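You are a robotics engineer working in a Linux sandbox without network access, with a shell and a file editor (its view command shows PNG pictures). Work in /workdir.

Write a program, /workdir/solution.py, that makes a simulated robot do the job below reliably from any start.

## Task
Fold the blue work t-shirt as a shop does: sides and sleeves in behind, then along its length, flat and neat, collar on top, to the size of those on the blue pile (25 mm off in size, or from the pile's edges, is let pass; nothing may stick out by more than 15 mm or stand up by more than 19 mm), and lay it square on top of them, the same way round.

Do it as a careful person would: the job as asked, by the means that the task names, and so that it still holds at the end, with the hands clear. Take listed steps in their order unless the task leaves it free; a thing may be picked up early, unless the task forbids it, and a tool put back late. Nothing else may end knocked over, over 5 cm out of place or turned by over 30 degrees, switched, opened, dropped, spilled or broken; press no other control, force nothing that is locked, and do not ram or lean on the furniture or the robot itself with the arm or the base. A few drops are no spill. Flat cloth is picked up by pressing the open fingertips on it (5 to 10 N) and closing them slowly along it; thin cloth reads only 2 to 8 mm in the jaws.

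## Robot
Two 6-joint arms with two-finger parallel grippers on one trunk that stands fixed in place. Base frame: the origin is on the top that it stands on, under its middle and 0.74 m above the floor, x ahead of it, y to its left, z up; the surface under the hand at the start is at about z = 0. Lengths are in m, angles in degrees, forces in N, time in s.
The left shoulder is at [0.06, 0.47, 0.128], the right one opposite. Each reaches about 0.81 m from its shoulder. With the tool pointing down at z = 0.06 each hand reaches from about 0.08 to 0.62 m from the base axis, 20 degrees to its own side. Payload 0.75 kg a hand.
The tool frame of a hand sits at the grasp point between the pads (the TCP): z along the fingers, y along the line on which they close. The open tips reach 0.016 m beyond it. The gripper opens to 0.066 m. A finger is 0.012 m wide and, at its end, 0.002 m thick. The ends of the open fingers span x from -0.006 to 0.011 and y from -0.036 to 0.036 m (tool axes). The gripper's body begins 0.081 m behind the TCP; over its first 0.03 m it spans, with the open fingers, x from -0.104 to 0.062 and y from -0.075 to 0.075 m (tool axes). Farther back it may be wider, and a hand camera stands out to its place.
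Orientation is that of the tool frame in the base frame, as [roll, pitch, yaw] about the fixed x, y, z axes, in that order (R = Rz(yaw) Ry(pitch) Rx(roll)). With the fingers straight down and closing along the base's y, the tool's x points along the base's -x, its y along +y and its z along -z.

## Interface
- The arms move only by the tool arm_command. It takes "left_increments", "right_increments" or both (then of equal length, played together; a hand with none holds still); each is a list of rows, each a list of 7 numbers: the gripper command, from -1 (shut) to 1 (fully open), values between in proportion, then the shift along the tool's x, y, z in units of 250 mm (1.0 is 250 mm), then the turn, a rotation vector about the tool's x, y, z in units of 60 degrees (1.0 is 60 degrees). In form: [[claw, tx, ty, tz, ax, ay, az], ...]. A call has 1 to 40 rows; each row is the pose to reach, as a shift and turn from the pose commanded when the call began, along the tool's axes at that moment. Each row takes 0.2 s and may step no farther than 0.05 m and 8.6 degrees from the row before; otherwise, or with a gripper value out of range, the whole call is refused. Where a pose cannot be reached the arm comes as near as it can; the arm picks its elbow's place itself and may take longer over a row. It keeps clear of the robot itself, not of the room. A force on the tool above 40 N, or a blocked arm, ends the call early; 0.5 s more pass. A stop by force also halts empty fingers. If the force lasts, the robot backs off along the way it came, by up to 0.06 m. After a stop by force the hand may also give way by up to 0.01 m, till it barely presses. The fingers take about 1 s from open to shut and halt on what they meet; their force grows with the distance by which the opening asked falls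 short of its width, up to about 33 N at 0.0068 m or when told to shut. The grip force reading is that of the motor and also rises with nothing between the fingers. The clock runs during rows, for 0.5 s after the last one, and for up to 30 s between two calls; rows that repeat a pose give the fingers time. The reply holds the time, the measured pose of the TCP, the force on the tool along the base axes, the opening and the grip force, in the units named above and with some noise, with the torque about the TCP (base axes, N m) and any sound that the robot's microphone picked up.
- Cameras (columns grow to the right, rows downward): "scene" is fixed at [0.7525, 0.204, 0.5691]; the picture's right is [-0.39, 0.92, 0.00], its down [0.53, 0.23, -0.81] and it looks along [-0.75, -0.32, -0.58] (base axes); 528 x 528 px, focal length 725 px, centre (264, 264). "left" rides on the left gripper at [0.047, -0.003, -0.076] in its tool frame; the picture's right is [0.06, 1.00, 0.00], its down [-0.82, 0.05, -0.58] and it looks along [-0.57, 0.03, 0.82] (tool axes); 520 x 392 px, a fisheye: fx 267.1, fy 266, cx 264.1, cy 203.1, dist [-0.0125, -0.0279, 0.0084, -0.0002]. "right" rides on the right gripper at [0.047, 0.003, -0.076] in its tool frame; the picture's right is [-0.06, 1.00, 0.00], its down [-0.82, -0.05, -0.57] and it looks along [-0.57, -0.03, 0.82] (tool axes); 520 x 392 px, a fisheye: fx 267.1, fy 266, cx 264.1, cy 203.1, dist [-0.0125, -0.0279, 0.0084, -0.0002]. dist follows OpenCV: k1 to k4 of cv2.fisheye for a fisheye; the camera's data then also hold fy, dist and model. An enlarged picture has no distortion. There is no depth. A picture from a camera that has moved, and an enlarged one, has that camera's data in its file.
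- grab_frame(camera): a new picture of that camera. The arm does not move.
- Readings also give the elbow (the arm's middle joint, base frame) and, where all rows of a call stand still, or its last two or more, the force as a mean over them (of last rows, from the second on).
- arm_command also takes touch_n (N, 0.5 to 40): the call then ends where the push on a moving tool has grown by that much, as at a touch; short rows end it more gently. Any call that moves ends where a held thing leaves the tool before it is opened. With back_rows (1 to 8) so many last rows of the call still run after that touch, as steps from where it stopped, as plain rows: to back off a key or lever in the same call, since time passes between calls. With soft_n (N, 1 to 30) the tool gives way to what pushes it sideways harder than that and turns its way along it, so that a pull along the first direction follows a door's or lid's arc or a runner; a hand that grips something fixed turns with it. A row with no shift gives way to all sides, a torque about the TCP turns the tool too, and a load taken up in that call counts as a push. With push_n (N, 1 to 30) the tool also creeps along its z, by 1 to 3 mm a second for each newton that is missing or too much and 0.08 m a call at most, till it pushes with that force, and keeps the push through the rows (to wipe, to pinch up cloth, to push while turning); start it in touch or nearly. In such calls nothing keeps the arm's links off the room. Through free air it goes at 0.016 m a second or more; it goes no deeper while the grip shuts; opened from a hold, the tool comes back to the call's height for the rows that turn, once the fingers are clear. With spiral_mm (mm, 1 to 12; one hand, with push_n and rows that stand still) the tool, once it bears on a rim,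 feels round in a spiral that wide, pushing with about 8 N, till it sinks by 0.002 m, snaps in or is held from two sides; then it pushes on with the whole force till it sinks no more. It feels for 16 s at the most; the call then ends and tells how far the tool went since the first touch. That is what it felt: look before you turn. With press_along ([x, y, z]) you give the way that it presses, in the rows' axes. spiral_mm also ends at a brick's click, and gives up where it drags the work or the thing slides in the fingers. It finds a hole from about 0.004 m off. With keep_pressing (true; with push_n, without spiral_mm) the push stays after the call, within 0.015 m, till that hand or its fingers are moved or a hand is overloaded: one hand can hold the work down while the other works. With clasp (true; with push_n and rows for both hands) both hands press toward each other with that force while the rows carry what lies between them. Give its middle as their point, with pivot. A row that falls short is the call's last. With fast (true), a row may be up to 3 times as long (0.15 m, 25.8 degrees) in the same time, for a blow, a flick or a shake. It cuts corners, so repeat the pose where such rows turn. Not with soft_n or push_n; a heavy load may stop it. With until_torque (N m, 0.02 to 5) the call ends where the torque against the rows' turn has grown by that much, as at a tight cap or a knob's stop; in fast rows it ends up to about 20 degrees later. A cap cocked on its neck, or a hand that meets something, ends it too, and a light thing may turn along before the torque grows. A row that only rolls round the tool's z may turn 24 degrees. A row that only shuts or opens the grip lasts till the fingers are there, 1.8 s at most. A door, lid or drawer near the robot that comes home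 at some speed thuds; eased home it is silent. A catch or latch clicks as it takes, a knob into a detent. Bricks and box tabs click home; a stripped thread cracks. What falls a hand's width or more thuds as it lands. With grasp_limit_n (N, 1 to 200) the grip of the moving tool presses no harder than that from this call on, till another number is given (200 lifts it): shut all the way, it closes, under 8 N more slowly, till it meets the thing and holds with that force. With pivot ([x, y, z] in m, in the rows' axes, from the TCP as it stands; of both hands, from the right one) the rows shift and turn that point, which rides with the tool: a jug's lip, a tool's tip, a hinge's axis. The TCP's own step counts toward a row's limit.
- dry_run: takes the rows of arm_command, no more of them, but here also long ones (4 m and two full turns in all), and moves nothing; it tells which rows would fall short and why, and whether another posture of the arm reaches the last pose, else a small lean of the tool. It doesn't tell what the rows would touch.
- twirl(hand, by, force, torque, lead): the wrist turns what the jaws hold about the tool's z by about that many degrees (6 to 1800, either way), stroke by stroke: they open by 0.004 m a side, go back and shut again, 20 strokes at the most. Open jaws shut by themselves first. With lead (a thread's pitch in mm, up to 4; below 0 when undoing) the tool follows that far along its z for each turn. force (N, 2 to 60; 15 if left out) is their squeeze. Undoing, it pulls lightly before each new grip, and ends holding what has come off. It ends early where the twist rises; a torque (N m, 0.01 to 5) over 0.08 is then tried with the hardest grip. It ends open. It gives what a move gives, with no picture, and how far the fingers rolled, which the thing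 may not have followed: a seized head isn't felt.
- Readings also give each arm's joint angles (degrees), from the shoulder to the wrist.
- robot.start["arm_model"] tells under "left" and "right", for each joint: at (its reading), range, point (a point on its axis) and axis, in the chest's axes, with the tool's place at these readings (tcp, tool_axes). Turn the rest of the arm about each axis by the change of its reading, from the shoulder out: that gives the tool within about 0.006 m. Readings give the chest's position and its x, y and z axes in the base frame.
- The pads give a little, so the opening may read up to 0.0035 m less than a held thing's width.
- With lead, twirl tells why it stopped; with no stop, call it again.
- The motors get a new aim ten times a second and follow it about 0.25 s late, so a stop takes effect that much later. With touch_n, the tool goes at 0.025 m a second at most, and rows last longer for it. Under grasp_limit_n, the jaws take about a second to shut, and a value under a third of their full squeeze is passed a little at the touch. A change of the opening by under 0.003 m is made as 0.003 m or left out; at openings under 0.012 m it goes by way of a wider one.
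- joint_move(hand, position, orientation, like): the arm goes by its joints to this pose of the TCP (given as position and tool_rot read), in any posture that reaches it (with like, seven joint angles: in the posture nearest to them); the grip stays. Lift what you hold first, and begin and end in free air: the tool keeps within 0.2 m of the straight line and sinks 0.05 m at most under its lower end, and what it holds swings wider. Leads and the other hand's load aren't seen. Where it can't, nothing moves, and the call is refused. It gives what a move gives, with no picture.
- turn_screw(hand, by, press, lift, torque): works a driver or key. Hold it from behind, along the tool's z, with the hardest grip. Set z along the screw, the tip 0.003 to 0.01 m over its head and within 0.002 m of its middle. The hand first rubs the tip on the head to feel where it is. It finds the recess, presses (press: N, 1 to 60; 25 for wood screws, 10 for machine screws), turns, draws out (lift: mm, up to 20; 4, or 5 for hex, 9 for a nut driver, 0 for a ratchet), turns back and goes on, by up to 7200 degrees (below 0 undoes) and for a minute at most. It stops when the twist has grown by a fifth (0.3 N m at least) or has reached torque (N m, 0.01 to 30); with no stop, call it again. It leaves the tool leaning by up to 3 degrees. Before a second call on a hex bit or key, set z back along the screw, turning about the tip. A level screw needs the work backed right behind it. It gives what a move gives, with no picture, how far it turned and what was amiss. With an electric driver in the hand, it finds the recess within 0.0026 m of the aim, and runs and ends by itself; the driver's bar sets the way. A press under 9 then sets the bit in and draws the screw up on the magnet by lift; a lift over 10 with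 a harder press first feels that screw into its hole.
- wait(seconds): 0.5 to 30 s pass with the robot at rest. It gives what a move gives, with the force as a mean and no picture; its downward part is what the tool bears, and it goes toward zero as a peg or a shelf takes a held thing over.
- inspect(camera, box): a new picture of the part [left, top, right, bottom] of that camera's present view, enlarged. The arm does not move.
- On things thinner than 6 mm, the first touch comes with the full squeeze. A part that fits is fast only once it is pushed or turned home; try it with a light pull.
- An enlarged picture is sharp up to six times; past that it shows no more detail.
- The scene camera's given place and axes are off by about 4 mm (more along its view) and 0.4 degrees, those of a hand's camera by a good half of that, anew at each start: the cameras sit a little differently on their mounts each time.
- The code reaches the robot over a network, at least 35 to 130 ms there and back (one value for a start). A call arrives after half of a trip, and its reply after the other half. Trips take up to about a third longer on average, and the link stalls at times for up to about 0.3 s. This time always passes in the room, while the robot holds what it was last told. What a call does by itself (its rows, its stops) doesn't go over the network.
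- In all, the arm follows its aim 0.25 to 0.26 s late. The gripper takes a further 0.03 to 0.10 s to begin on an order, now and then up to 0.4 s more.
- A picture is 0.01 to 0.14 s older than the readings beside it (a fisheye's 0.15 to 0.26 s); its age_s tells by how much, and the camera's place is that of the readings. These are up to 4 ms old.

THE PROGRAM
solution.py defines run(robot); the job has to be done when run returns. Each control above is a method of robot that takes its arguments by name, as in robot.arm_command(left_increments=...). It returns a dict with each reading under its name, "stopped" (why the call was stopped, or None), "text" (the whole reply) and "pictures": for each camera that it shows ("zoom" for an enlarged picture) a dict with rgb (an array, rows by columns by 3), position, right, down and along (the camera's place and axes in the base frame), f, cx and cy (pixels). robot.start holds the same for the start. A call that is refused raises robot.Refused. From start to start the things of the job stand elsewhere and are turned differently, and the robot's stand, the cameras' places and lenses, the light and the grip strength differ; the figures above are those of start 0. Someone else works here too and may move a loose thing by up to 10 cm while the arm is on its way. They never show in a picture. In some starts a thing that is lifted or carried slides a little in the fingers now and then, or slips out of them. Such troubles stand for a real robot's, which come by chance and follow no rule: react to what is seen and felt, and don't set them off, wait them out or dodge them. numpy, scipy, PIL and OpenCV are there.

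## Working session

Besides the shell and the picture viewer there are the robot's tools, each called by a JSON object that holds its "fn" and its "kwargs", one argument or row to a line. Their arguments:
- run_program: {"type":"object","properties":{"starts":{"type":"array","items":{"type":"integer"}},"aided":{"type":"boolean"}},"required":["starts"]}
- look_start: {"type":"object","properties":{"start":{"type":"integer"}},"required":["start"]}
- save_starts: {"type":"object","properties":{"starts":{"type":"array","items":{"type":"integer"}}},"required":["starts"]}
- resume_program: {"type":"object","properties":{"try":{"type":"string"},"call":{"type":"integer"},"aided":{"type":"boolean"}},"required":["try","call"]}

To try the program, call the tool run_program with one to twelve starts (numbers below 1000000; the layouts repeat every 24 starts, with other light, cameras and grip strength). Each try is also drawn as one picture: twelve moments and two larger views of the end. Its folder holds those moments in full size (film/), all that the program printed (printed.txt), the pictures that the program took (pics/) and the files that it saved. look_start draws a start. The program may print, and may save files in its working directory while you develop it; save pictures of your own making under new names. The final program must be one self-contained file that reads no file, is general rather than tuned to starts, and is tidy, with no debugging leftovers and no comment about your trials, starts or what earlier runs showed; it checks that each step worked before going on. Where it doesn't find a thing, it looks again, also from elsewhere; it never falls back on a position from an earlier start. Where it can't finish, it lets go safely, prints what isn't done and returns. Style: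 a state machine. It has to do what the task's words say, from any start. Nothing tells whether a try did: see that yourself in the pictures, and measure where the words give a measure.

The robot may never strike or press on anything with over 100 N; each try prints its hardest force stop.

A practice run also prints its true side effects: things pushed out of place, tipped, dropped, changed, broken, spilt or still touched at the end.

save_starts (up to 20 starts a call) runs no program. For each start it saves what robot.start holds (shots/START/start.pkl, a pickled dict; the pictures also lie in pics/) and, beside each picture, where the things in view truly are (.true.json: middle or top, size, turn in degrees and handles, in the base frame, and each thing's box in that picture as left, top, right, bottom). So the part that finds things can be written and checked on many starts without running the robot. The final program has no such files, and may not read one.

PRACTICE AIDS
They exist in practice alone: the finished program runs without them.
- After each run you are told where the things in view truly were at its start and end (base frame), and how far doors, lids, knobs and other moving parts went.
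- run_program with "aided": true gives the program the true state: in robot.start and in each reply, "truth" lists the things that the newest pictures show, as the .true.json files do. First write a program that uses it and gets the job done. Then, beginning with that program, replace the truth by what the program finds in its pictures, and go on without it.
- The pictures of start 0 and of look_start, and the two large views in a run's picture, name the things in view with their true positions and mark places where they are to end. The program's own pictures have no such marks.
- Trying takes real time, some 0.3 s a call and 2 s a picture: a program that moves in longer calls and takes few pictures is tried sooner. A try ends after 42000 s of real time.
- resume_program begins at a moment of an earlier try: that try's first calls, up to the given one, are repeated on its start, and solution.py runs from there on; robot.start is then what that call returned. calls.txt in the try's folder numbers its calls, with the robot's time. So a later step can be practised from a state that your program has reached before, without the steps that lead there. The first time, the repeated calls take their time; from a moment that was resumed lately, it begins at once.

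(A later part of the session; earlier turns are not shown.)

View /workdir/viz/s.png

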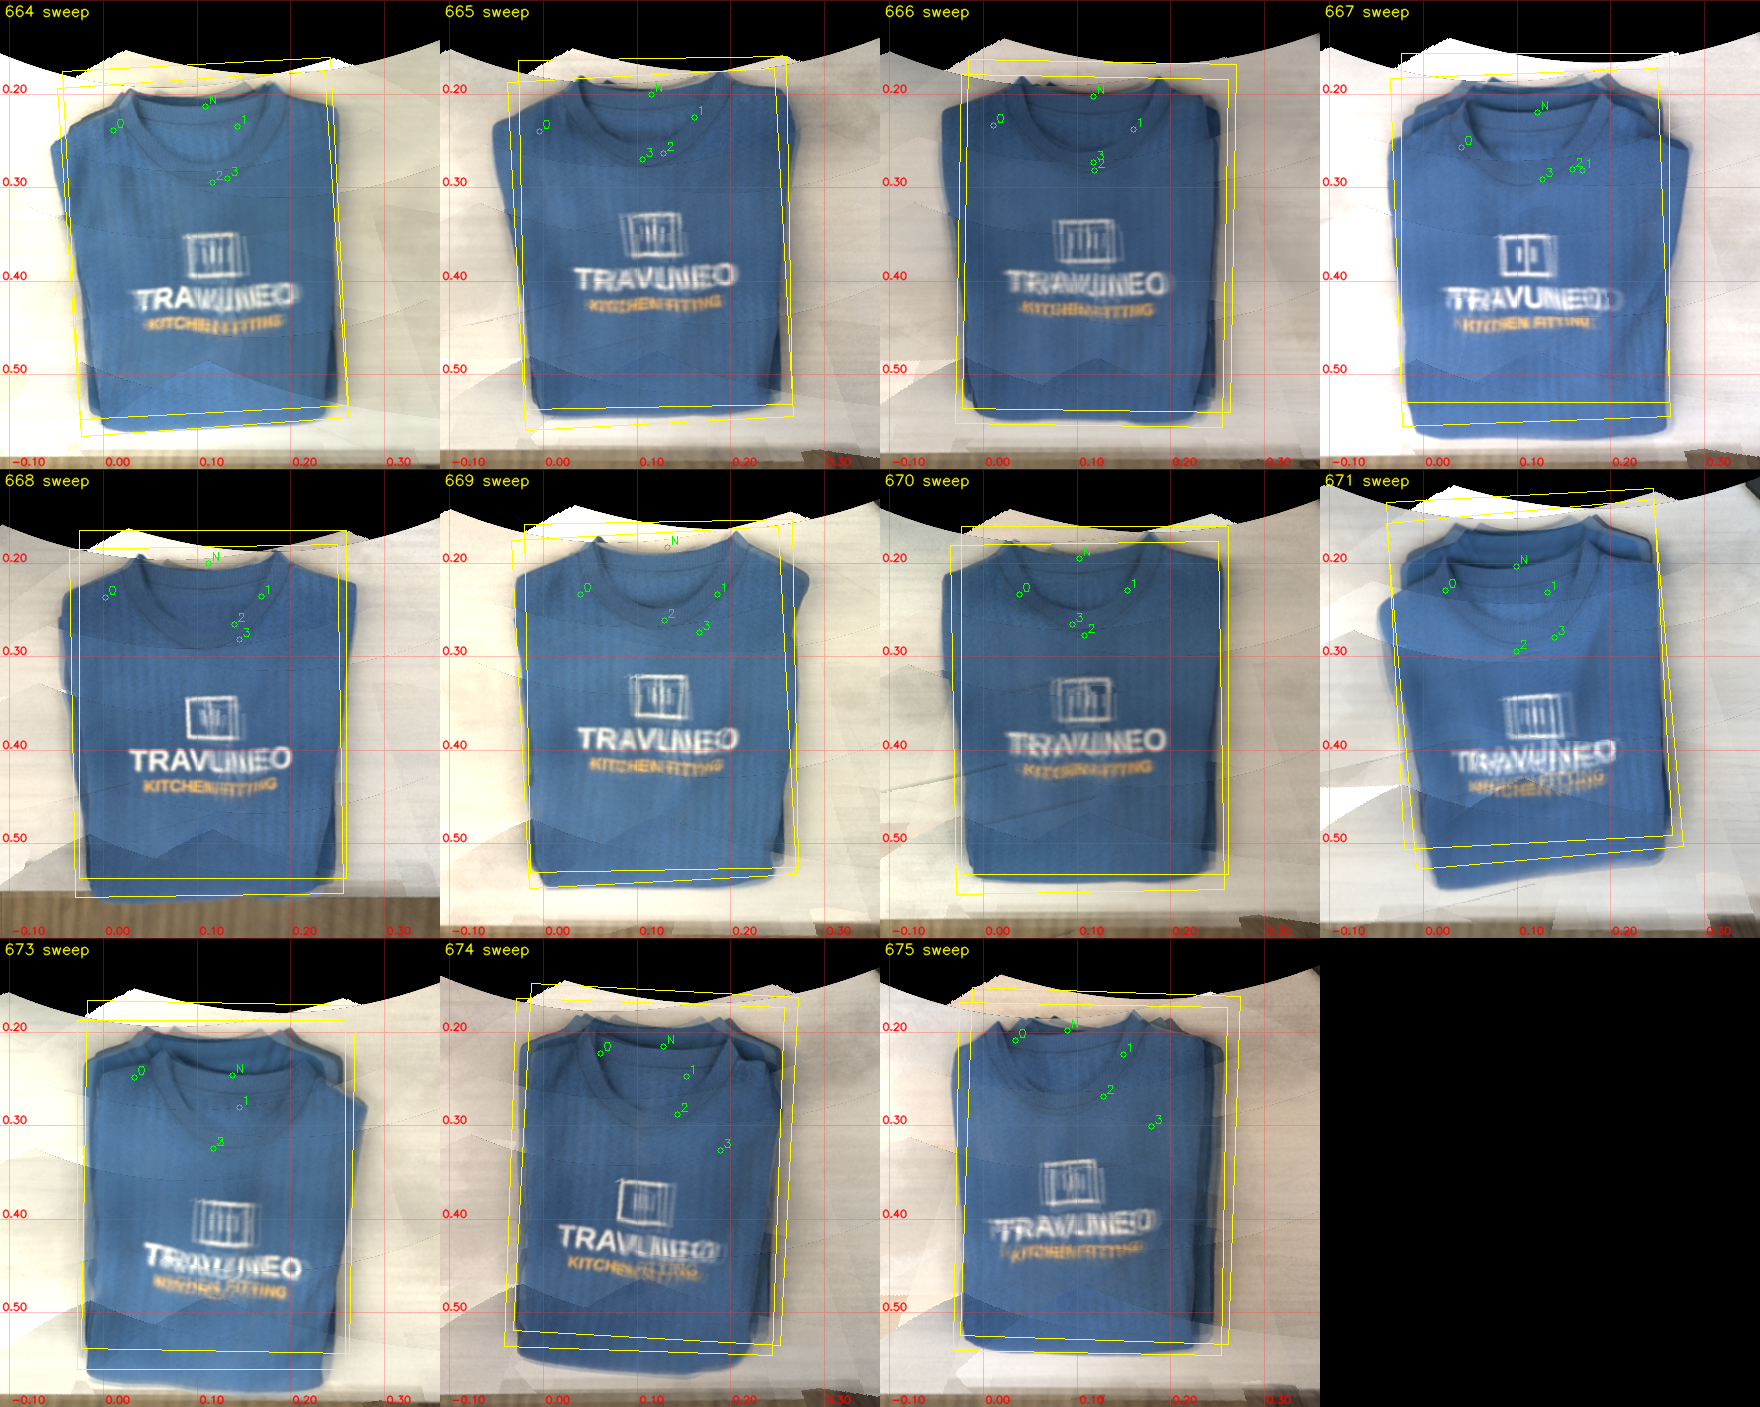

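```bash
cd /workdir && wc -l dev/*.py && cat dev/job.py
```

```text
    90 dev/ba.py
     8 dev/build.py
    46 dev/cam.py
   358 dev/core.py
    27 dev/data.py
    45 dev/devtail.py
    15 dev/early.py
     5 dev/ed.py
    63 dev/exp015.py
    22 dev/exp021.py
    35 dev/fake.py
    46 dev/fake2.py
   263 dev/find.py
    11 dev/first.py
    37 dev/fit.py
    15 dev/fit2.py
    20 dev/fric.py
     9 dev/fz.py
    12 dev/gap.py
    25 dev/height.py
    15 dev/hem.py
   398 dev/job.py
    47 dev/kin.py
    13 dev/lay.py
   104 dev/lib.py
   108 dev/lib2.py
     7 dev/mkworld.py
    11 dev/mo.py
   269 dev/motion.py
     5 dev/msheet.py
    11 dev/osheet.py
    18 dev/overview.py
     8 dev/own.py
    20 dev/prof.py
    13 dev/pstat.py
    23 dev/pushes.py
    33 dev/rec.py
    25 dev/res.py
     9 dev/sc.py
    23 dev/sheet.py
    10 dev/show3.py
    13 dev/slabs.py
    12 dev/t1.py
    18 dev/t2.py
    18 dev/t3.py
    14 dev/tips.py
     5 dev/variants.py
    10 dev/views.py
    32 dev/x171.py
  2444 total
from motion import *


# ----------------------------------------------------------------- looking

def area(x_range, y_range):
    return Grid(x_range, y_range, 0.025).xy.reshape(-1, 2)


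def around(points, margin):
    return area(*zip(np.min(points, 0) - margin, np.max(points, 0) + margin))


class Scout:
    """Looks at parts of the table with the hand cameras."""

    SURVEY = ((0.27, 0.38, 0.33, 20, 0), (0.38, 0.22, 0.27, 75, 0), (0.24, 0.20, 0.32, -15, 0),
              (0.26, 0.22, 0.18, -50, 24), (0.42, 0.18, 0.20, -125, 0), (0.32, 0.23, 0.40, -100, 0),
              (0.44, 0.40, 0.26, -85, 0), (0.48, 0.40, 0.17, -150, 0), (0.32, 0.40, 0.40, -55, 0),
              (0.46, 0.40, 0.24, 100, 0))

    def __init__(self, hands):
        self.hands = hands
        self.y_range = -0.45, 0.45

    def survey(self, higher):
        """Views of the whole table from many postures of both arms."""
        views = []
        for x, y, z, yaw, lean in self.SURVEY:
            self.hands.move({hand: arm.reaching((x, -arm.sign * y, z + higher), -arm.sign * yaw, least=lean)
                             for hand, arm in self.hands.arm.items()}, rest=1, openings=dict.fromkeys(HANDS, OPEN))
            views += [self.hands.look(hand) for hand in HANDS]
        return views

    def scan(self, points, height):
        """Views that show the points from nearly above, taken with the free hands side by side."""
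        stands = [(hand, at(xy, height), yaw) for hand in self.hands.free() for arm in [self.hands.arm[hand]]
                  for xy in Grid((0.22, 0.53), (-0.6, 0.61), 0.06).xy.reshape(-1, 2) for yaw in (-90, -45, 0, 45, 90)
                  if self.y_range[0] < xy[1] < self.y_range[1] and xy[1] * arm.sign < 0.1 and arm.radius(xy) > 0.25
                  and arm.room(at(xy, height + 0.016), tool(yaw)) > 11]
        shown = np.array([self._shows(tip, yaw, points) for _, tip, yaw in stands])
        views, unseen = [], shown.any(0)
        while True:
            stop = {hand: (self.hands.tip(hand), None) for hand in HANDS if self.hands.holds(hand)}
            seconds = np.array([2 + max(norm(tip - self.hands.tip(hand)) / 0.24,
                                        abs(yaw - heading(-self.hands.pose(hand)[1][:, 0])) / 42)
                                for hand, tip, yaw in stands])
            looking = {}
            while len(stop) < len(HANDS):
                gain = (shown & unseen).sum(1) * [self._fits(hand, tip, stop) for hand, tip, _ in stands]
                best = int((gain / seconds).argmax())
                if gain[best] <= 0.03 * len(points):
                    break
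                hand, tip, yaw = stands[best]
                stop[hand] = looking[hand] = tip, tool(yaw)
                unseen &= ~shown[best]
            if not looking:
                return views
            aside = {hand: self.hands.parked(hand) for hand in HANDS
                     if hand not in stop and not self._fits(hand, self.hands.tip(hand), stop)}
            self.hands.move({**looking, **aside}, rest=1, openings=dict.fromkeys(looking, OPEN))
            views += [self.hands.look(hand) for hand in looking]

    def _fits(self, hand, tip, others):
        return hand not in others and all(self.hands.arm[hand].sign * (place[1] - tip[1]) > 0.29
                                          for place, _ in others.values())

    @staticmethod
    def _shows(tip, yaw, points):
        """The points that lie in the band beneath the camera or in the gap between the fingers."""
        ahead, aside = ((points - tip[:2] + 0.047 * direction(yaw)) @ rot_z(yaw)[:2, :2]).T / (tip[2] + 0.08)
        return (ahead > -0.07) & ((ahead < 0.42) & (np.abs(aside) < 0.85) | (ahead < 0.8) & (np.abs(aside) < 0.22))

    def find(self, what, finder, points):
        """Runs a finder on views of the points; looks again from other heights and more widely."""
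        for height, margin in ((0.29, 0), (0.33, 0.08), (0.22, 0.2)):
            found = finder(self.scan(around(points, margin) if margin else points, height))
            if found is not None:
                return found
        raise Failed(f"{what} was not found")


# --------------------------------------------------------------------- job

class Job:
    """The state machine. Each state does one step, checks it and returns the next state."""

    WORK_X, WORK_Y = (0.355, 0.375), 0.122
    INSET, TWIST, FIRM, TAUT, END, NARROWER = 0.055, 10, 16, 0.004, 0.014, 0.024
    SWING = ((0.285, -0.03, 0.36, 0.8), (0.26, -0.01, 0.40, 0.64), (0.24, 0.0, 0.41, 0.44), (0.205, 0.02, 0.41, 0.22),
             (0.17, 0.05, 0.39, 0.0))

    def __init__(self, robot):
        self.hands = Hands(robot)
        self.arm = self.hands.arm
        self.scout = Scout(self.hands)
        self.pile = self.home = None
        self.shoulder = self.corner = self.heap = self.flat = self.strip = None
        self.retries = 0

    def run(self):
        state, visits = self.survey, {}
        try:
            while state is not None:
                self.retries = visits[state] = visits.get(state, -1) + 1
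                if self.retries > 3:
                    raise Failed(f"the step '{state.__name__}' did not work")
                note(self, state.__name__)
                state = state()
        except Failed as failure:
            print("Not done:", failure)
            self.hands.let_go()
        self.hands.park(*HANDS)
        self.hands.move({LEFT: self.arm[LEFT].reaching((0.25, -0.02, 0.4))})

    # States

    def survey(self):
        views = []
        for higher in (0.0, 0.03):
            views += self.scout.survey(higher)
            if Calibration(list(self.arm.values()), views).solve() >= 80:
                break
        self.home = self.pile = discover_pile(Chart(views, ON_PILE))
        if self.pile is None:
            return self.survey
        chart = Chart(views, ON_TABLE)
        table_end = right_end_of_table(chart)
        self.scout.y_range = table_end + 0.12, max(self.pile.centre[1] + 0.05, 0.45)
        if not self.read_heap(chart):
            self.scout.find("the shirt", lambda views: self.read_heap(Chart(views, ON_TABLE)),
                            area((0.15, 0.62), (table_end, self.pile.centre[1])))
        note(self, "pile", vars(self.pile), table_end)
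        return self.slide_heap if self.arm[LEFT].radius(self.corner) > 0.73 else self.pick_up

    def slide_heap(self):
        """The right hand slides the heap's broad end to where the left one can reach its corner."""
        way = unit(self.arm[LEFT].shoulder[:2] - self.corner)
        shift = way * (self.arm[LEFT].radius(self.corner) - 0.68)
        start = self.corner + 0.05 * unit(way + self.heap.inward(self.corner))
        self.hands.make_way(RIGHT, [start, start + shift])
        self.hands.slide(RIGHT, start, start + shift)
        self.find_ends(self.shoulder + shift / 4, self.corner + shift)
        return self.slide_heap if self.arm[LEFT].radius(self.corner) > 0.74 else self.pick_up

    def pick_up(self):
        """Takes the shirt by a shoulder and the hem corner below it, and rests that corner on the pile."""
        inward = self.heap.inward(self.shoulder)
        shoulder = self.shoulder + 0.012 * inward
        up_the_side = unit(self.heap.inward(self.corner) + 0.3 * unit(self.shoulder - self.corner))
        corner = self.corner + (0.021 + 0.008 * self.retries) * up_the_side
        grips = {LEFT: (corner, self.arm[LEFT].reaching(at(corner, 0), spare=26)[1]),
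                 RIGHT: (shoulder, self.arm[RIGHT].reaching(at(shoulder, 0), heading(-inward))[1])}
        self.hands.pinch(grips, opening=0.046)
        if self.hands.free() or self.hands.opening(LEFT) > 0.007 and self.retries < 2:
            self.hands.release(*HANDS)
            self.find_ends(self.shoulder, self.corner)
            return self.pick_up
        rest = self.resting_place(self.pile)
        self.hands.carry(self.both(at(corner - [0.03, 0], 0.15), at(shoulder - [0.03, 0], 0.15)),
                         {LEFT: self.arm[LEFT].reaching(at(rest - [0, 0.14], 0.27)), **self.escort(self.pile)},
                         {LEFT: self.arm[LEFT].reaching(at(rest - [0, 0.06], PILE_HEIGHT + 0.06))},
                         {LEFT: self.arm[LEFT].reaching(at(rest, PILE_HEIGHT + 0.012))})
        self.hands.grip({LEFT: 0.04})
        self.hands.move({LEFT: self.arm[LEFT].reaching(at(rest + [0, 0.03], 0.14))})
        note(self, "rested")
        return self.fetch_pile

    def fetch_pile(self):
        """Pushes the pile, with the hem corner on it, to where both hands can reach over it."""
        for _ in range(6):
            self.find_pile()
            ahead = self.pile.centre[1] - self.WORK_Y
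            if ahead < 0.02 and abs(self.pile.heading) < 8 or ahead < 0.005:
                return self.spread
            goal = np.clip(self.pile.centre[0], *self.WORK_X), min(self.WORK_Y, self.pile.centre[1] - 0.025)
            self.push_pile(self.pile.moved(goal, 0), 0.022, self.escort)
            if not self.hands.holds(RIGHT):
                raise Failed("the shoulder was lost from the hand")
        raise Failed("the pile could not be pushed within reach")

    def spread(self):
        """Hangs the shirt from the shoulder and the hem corner, and lays it face up across the pile."""
        for inside in (0.019, 0.038, 0.06):
            corner = self.resting_place(self.pile) + [0.01, -inside]
            self.hands.pinch({LEFT: (corner, self.arm[LEFT].reaching(at(corner, PILE_HEIGHT), spare=26)[1])},
                             floor=PILE_HEIGHT, opening=0.05)
            if self.hands.opening(LEFT) > 0.00165:
                break
            self.hands.release(LEFT)
        else:
            raise Failed("the hem corner could not be taken again")
        hem_y = max(self.pile.centre[1] + 0.275, 0.4)
        top_y = hem_y - SHOULDER_TO_CORNER + inside - 0.014
        self.hands.carry(self.both((0.36, corner[1] + 0.05, 0.25), (0.4, top_y - 0.03, 0.45)),
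                         self.both((0.45, hem_y, 0.57), (0.47, top_y, 0.55)),
                         self.both((0.55, hem_y, 0.56), (0.56, top_y, 0.52)), rest=2)
        note(self, "up")
        self.hands.carry(self.both((0.55, hem_y - 0.007, 0.487), (0.55, top_y, 0.435)),
                         self.both((0.225, hem_y - 0.01, 0.18), (0.26, top_y, 0.135)),
                         self.both((0.208, hem_y - 0.007, 0.1), (0.243, top_y, 0.07)), step=0.04)
        self.hands.grip(dict.fromkeys(HANDS, 0.046))
        self.hands.move(self.both((0.24, hem_y + 0.02, 0.19), (0.26, top_y - 0.02, 0.18)))
        self.find_flat(area((0.28, 0.62), (top_y - 0.13, hem_y + 0.07)))
        return self.fold_sides

    def fold_sides(self):
        """Hangs the shirt along the far side's fold, then lays it back and forth so the near side goes under."""
        width = self.pile.width - self.NARROWER
        shoulder, hem = self.flat.fold_line(width)
        down = unit(hem - shoulder)
        shoulder, hem, yaw = shoulder + 0.015 * down, hem - 0.015 * down, heading(down)
        note(self, "side", shoulder, hem)
        self.hands.pinch({LEFT: (hem, self.arm[LEFT].reaching(at(hem, 0), yaw - 180, yaw - 180, spare=26)[1]),
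                          RIGHT: (shoulder, self.arm[RIGHT].reaching(at(shoulder, 0), yaw, yaw)[1])}, opening=0.045)
        if self.hands.free():
            self.hands.release(*HANDS)
            self.find_flat(around([shoulder, hem], 0.14))
            return self.fold_sides
        span, near = SHOULDER_TO_HEM - 0.03, 0.18
        hem_y = np.clip(self.pile.centre[1] + 0.07, 0.185, 0.215)

        def stop(x, z, left=(0.0, 0.0), slack=0.0, y=hem_y):
            return {LEFT: self.arm[LEFT].reaching((x + left[0], y - slack / 2, z + left[1]), -90),
                    RIGHT: self.arm[RIGHT].reaching((x, y - span + slack / 2, z), 90)}

        self.hands.carry(stop(0.45, 0.13, slack=0.03, y=hem[1]), stop(0.39, 0.35, slack=0.01, y=hem[1] - 0.02),
                         stop(0.37, 0.53, y=hem[1] - 0.07), stop(0.37, 0.53), step=0.04, rest=2)
        note(self, "hang2")
        self.hands.carry(stop(0.37, 0.46, (0, 0.015)), stop(near, width + 0.016, (0.01, 0.013)), step=0.03, rest=2)
        note(self, "turn")
        far, on_pile = near + width + 0.001, (-0.005, PILE_HEIGHT)
        self.hands.carry(stop(near + 0.56 * width, 0.605 * width, (0, 0.025)), stop(far, 0.04, on_pile),
                         stop(far + 0.013, 0.014, on_pile, 0.025), step=0.03)
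        self.hands.grip(dict.fromkeys(HANDS, 0.03))
        self.hands.move(stop(far + 0.025, 0.13, on_pile, 0.01))
        self.find_strip(area((0.15, 0.59), (hem_y - span - 0.08, self.pile.centre[1] + 0.19)))
        return self.take_fold

    def take_fold(self):
        """Pinches all layers of the strip near both ends of the fold across it."""
        middle, across = self.cross_fold()
        half = self.strip.width / 2 - self.INSET
        note(self, "strip", vars(self.strip), vars(self.pile), middle)
        grips = {hand: (tip[:2], axes) for hand, (tip, axes) in self.pair(middle, half, across, 0.0).items()}
        self.hands.move(self.pair(middle, half + 0.02, across, 0.16))
        pressed = self.hands.pinch(grips, floor=ON_TABLE, opening=OPEN, force=13, firm=self.FIRM)
        self.hands.carry(self.pair(middle, half, across, 0.07), step=0.02)
        note(self, "lifted")
        if min(self.hands.opening(hand) for hand in HANDS) < 0.0052:
            self.hands.take_ridge(pressed)
        return self.lay_on_pile

    def lay_on_pile(self):
        """Hangs the strip from the fold, turns it, and draws it onto the pile with the collar trailing."""
        middle, across = self.cross_fold()
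        half = norm((self.hands.tip(LEFT) - self.hands.tip(RIGHT))[:2]) / 2 + self.TAUT
        line = self.pile.heading + 90

        def over_pile(before_fold, z, trail=0, aside=0.0):
            return self.pair(self.pile.point(self.pile.length / 2 - before_fold, aside - 0.003), half, line,
                             PILE_HEIGHT + z, self.TWIST, trail)

        self.hands.carry(self.pair(middle, half - self.TAUT / 2, across, 0.15),
                         self.pair(middle + [-0.012, 0.01], half, across - 5, 0.27, self.TWIST / 2),
                         *(self.pair((x, y), half, line + (across - line) * left, z, self.TWIST)
                           for x, y, z, left in self.SWING),
                         over_pile(0.39, 0.33, 18, -0.03), over_pile(0.4, 0.313, 26), step=0.035, rest=2)
        note(self, "hang3")
        self.hands.carry(over_pile(0.4, 0.282, 28), over_pile(0.37, 0.25, 28), over_pile(0.205, 0.13, 4), step=0.03)
        note(self, "mid")
        self.hands.carry(over_pile(self.END + 0.018, 0.025), over_pile(self.END, 0.012), step=0.03, rest=1)
        note(self, "down")
        self.hands.grip(dict.fromkeys(HANDS, 0.024))
        self.hands.move(over_pile(-0.015, 0.03), over_pile(-0.022, 0.05), over_pile(0.0, 0.1), step=0.03)
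        note(self, "laid")
        return self.pat_down

    def pat_down(self):
        """Presses the fold and the side edges flat."""
        end, side = self.pile.length / 2 - 0.018, self.pile.width / 2 - 0.022
        spots = [(end, side, -side / 3), (end, side / 3, -side)]
        spots += [(end - back, side, -side) for back in (0.08, 0.17, 0.26)]
        self.hands.pat([{hand: (tip[:2], axes) for hand, (tip, axes) in self.pair(
            self.pile.point(along, (left + right) / 2), (left - right) / 2, self.pile.heading + 90, 0.1).items()}
            for along, left, right in spots], PILE_HEIGHT + 0.014)
        self.hands.move(self.pair(self.pile.centre, 0.18, 90, 0.25))
        note(self, "patted")
        self.scout.scan(around(self.pile.corners(), 0.04), 0.29)
        return self.return_pile

    def return_pile(self):
        """Pushes the pile back to where it was."""
        steer = np.clip(heading(self.home.centre - self.pile.centre) - 88, -4, min(8, self.home.heading + 16))
        goal = self.clear_of_foot(self.home.moved(self.home.centre, steer))
        for _ in range(7):
            self.push_pile(goal, 0.04)
            self.find_pile(ON_SHIRT)
            if norm(self.pile.centre - self.home.centre) < 0.033 and abs(self.pile.heading - self.home.heading) < 22:
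                note(self, "end")
                return None
        raise Failed("the pile could not be pushed back to its place")

    # Poses of the hands

    def both(self, left, right):
        return {LEFT: self.arm[LEFT].reaching(left), RIGHT: self.arm[RIGHT].reaching(right)}

    def cross_fold(self):
        """The middle and the heading of the fold across the strip."""
        return self.strip.point(self.pile.length / 2 + 0.018, 0), self.strip.heading + 90

    def pair(self, middle, half, line, z, twist=0.0, trail=0.0):
        """Both hands on a fold, leaning away from each other; they roll about it by `trail`, or as reach takes."""
        rolls = [Rotation.from_rotvec(at(direction(line), 0) * roll, degrees=True).as_matrix()
                 for roll in sorted(range(-60 if middle[0] > 0.22 else -6, 61, 2), key=lambda roll: abs(roll - trail))]
        return {hand: self.arm[hand].first_in_reach(at(middle - half * direction(inward), z),
                                                    [roll @ tool(inward, tilt + twist, inward) for roll in rolls], 8)
                for hand, inward, tilt in ((LEFT, line - 180, 26), (RIGHT, line, 18))}

    @staticmethod
    def resting_place(pile):
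        return pile.point(-0.04, 0.01)

    def escort(self, pile):
        """Where the right hand holds the shoulder, with some slack, while the hem corner rests on the pile."""
        corner = self.resting_place(pile)
        y = np.clip(corner[1] - 0.48, -0.4, 0.09)
        rise = np.sqrt(max((SHOULDER_TO_CORNER - 0.07) ** 2 - (corner[1] - y) ** 2, 0.01))
        return {RIGHT: self.arm[RIGHT].reaching((0.35, y, PILE_HEIGHT + min(rise, 0.36)))}

    def clear_of_foot(self, box):
        """The box, moved ahead as far as it takes to stay off the left arm's foot."""
        def room(box):
            whole = box.length / 2 + 0.03, box.width / 2 + 0.01
            return norm(np.maximum(np.abs(box.own(self.arm[LEFT].shoulder[:2])) - whole, 0))

        while room(box) < min(room(self.home) + 0.01, 0.11):
            box = box.moved(box.centre + [0.002, 0], box.heading)
        return box

    def push_pile(self, goal, *how):
        """One push toward a goal, on a way that keeps clear of the left arm's foot."""
        way = goal.centre - self.pile.centre
        way *= min(1, Push.LONGEST / norm(way))
        for part in (0.4, 0.6, 0.8, 1.0):
            passing = goal.moved(self.pile.centre + way * part, self.pile.heading * (1 - part) + goal.heading * part)
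            way[0] += (self.clear_of_foot(passing).centre[0] - passing.centre[0]) / part
        note(self, "push", self.pile.centre, self.pile.heading, self.pile.centre + way, goal.heading)
        self.pile = self.hands.push(self.pile, goal.moved(self.pile.centre + way, goal.heading), *how)
        note(self, "plan", self.pile.centre, self.pile.heading)

    # Finding things again

    def read_heap(self, chart):
        self.heap = largest_cloth(chart, self.pile)
        ends = self.heap and ends_of_heap(self.heap)
        if ends:
            self.shoulder, self.corner = ends
        return ends

    def find_ends(self, shoulder, corner):
        def finder(views):
            heap = largest_cloth(Chart(views, ON_TABLE), self.pile)
            ends = heap and [nearest_corner(heap, point, 0.06) for point in (shoulder, corner)]
            return (heap, *ends) if ends and all(end is not None for end in ends) else None

        points = around([shoulder, corner], 0.1)
        self.heap, self.shoulder, self.corner = self.scout.find("the shirt's shoulder or corner", finder, points)

    def find_flat(self, points):
        def finder(views):
            outline = largest_cloth(Chart(views, ON_TABLE))
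            flat = outline and FlatShirt(outline)
            return flat if flat and flat.is_spread() else None

        self.flat = self.scout.find("a spread shirt", finder, points)

    def find_strip(self, points):
        def finder(views):
            strip = find_strip(Chart(views, ON_TABLE), self.pile)
            if strip is not None:
                whole = Box(strip.point((NECK_TO_CORNER - strip.length) / 2, 0), strip.heading, NECK_TO_CORNER,
                            strip.width)
                self.pile = track_box(Chart(views, ON_PILE), self.pile, whole) or self.pile
            return strip

        self.strip = self.scout.find("the shirt with its sides folded in", finder, points)

    def find_pile(self, height=ON_PILE):
        ends = [self.pile.point(along, left) for along in np.linspace(0.4, 1.15, 5) * self.pile.length / 2
                for left in np.linspace(-1.15, 1.15, 7) * self.pile.width / 2]
        self.pile = self.scout.find("the pile", lambda views: track_box(Chart(views, height), self.pile),
                                    np.array(ends))


def run(robot):
    Job(robot).run()
```

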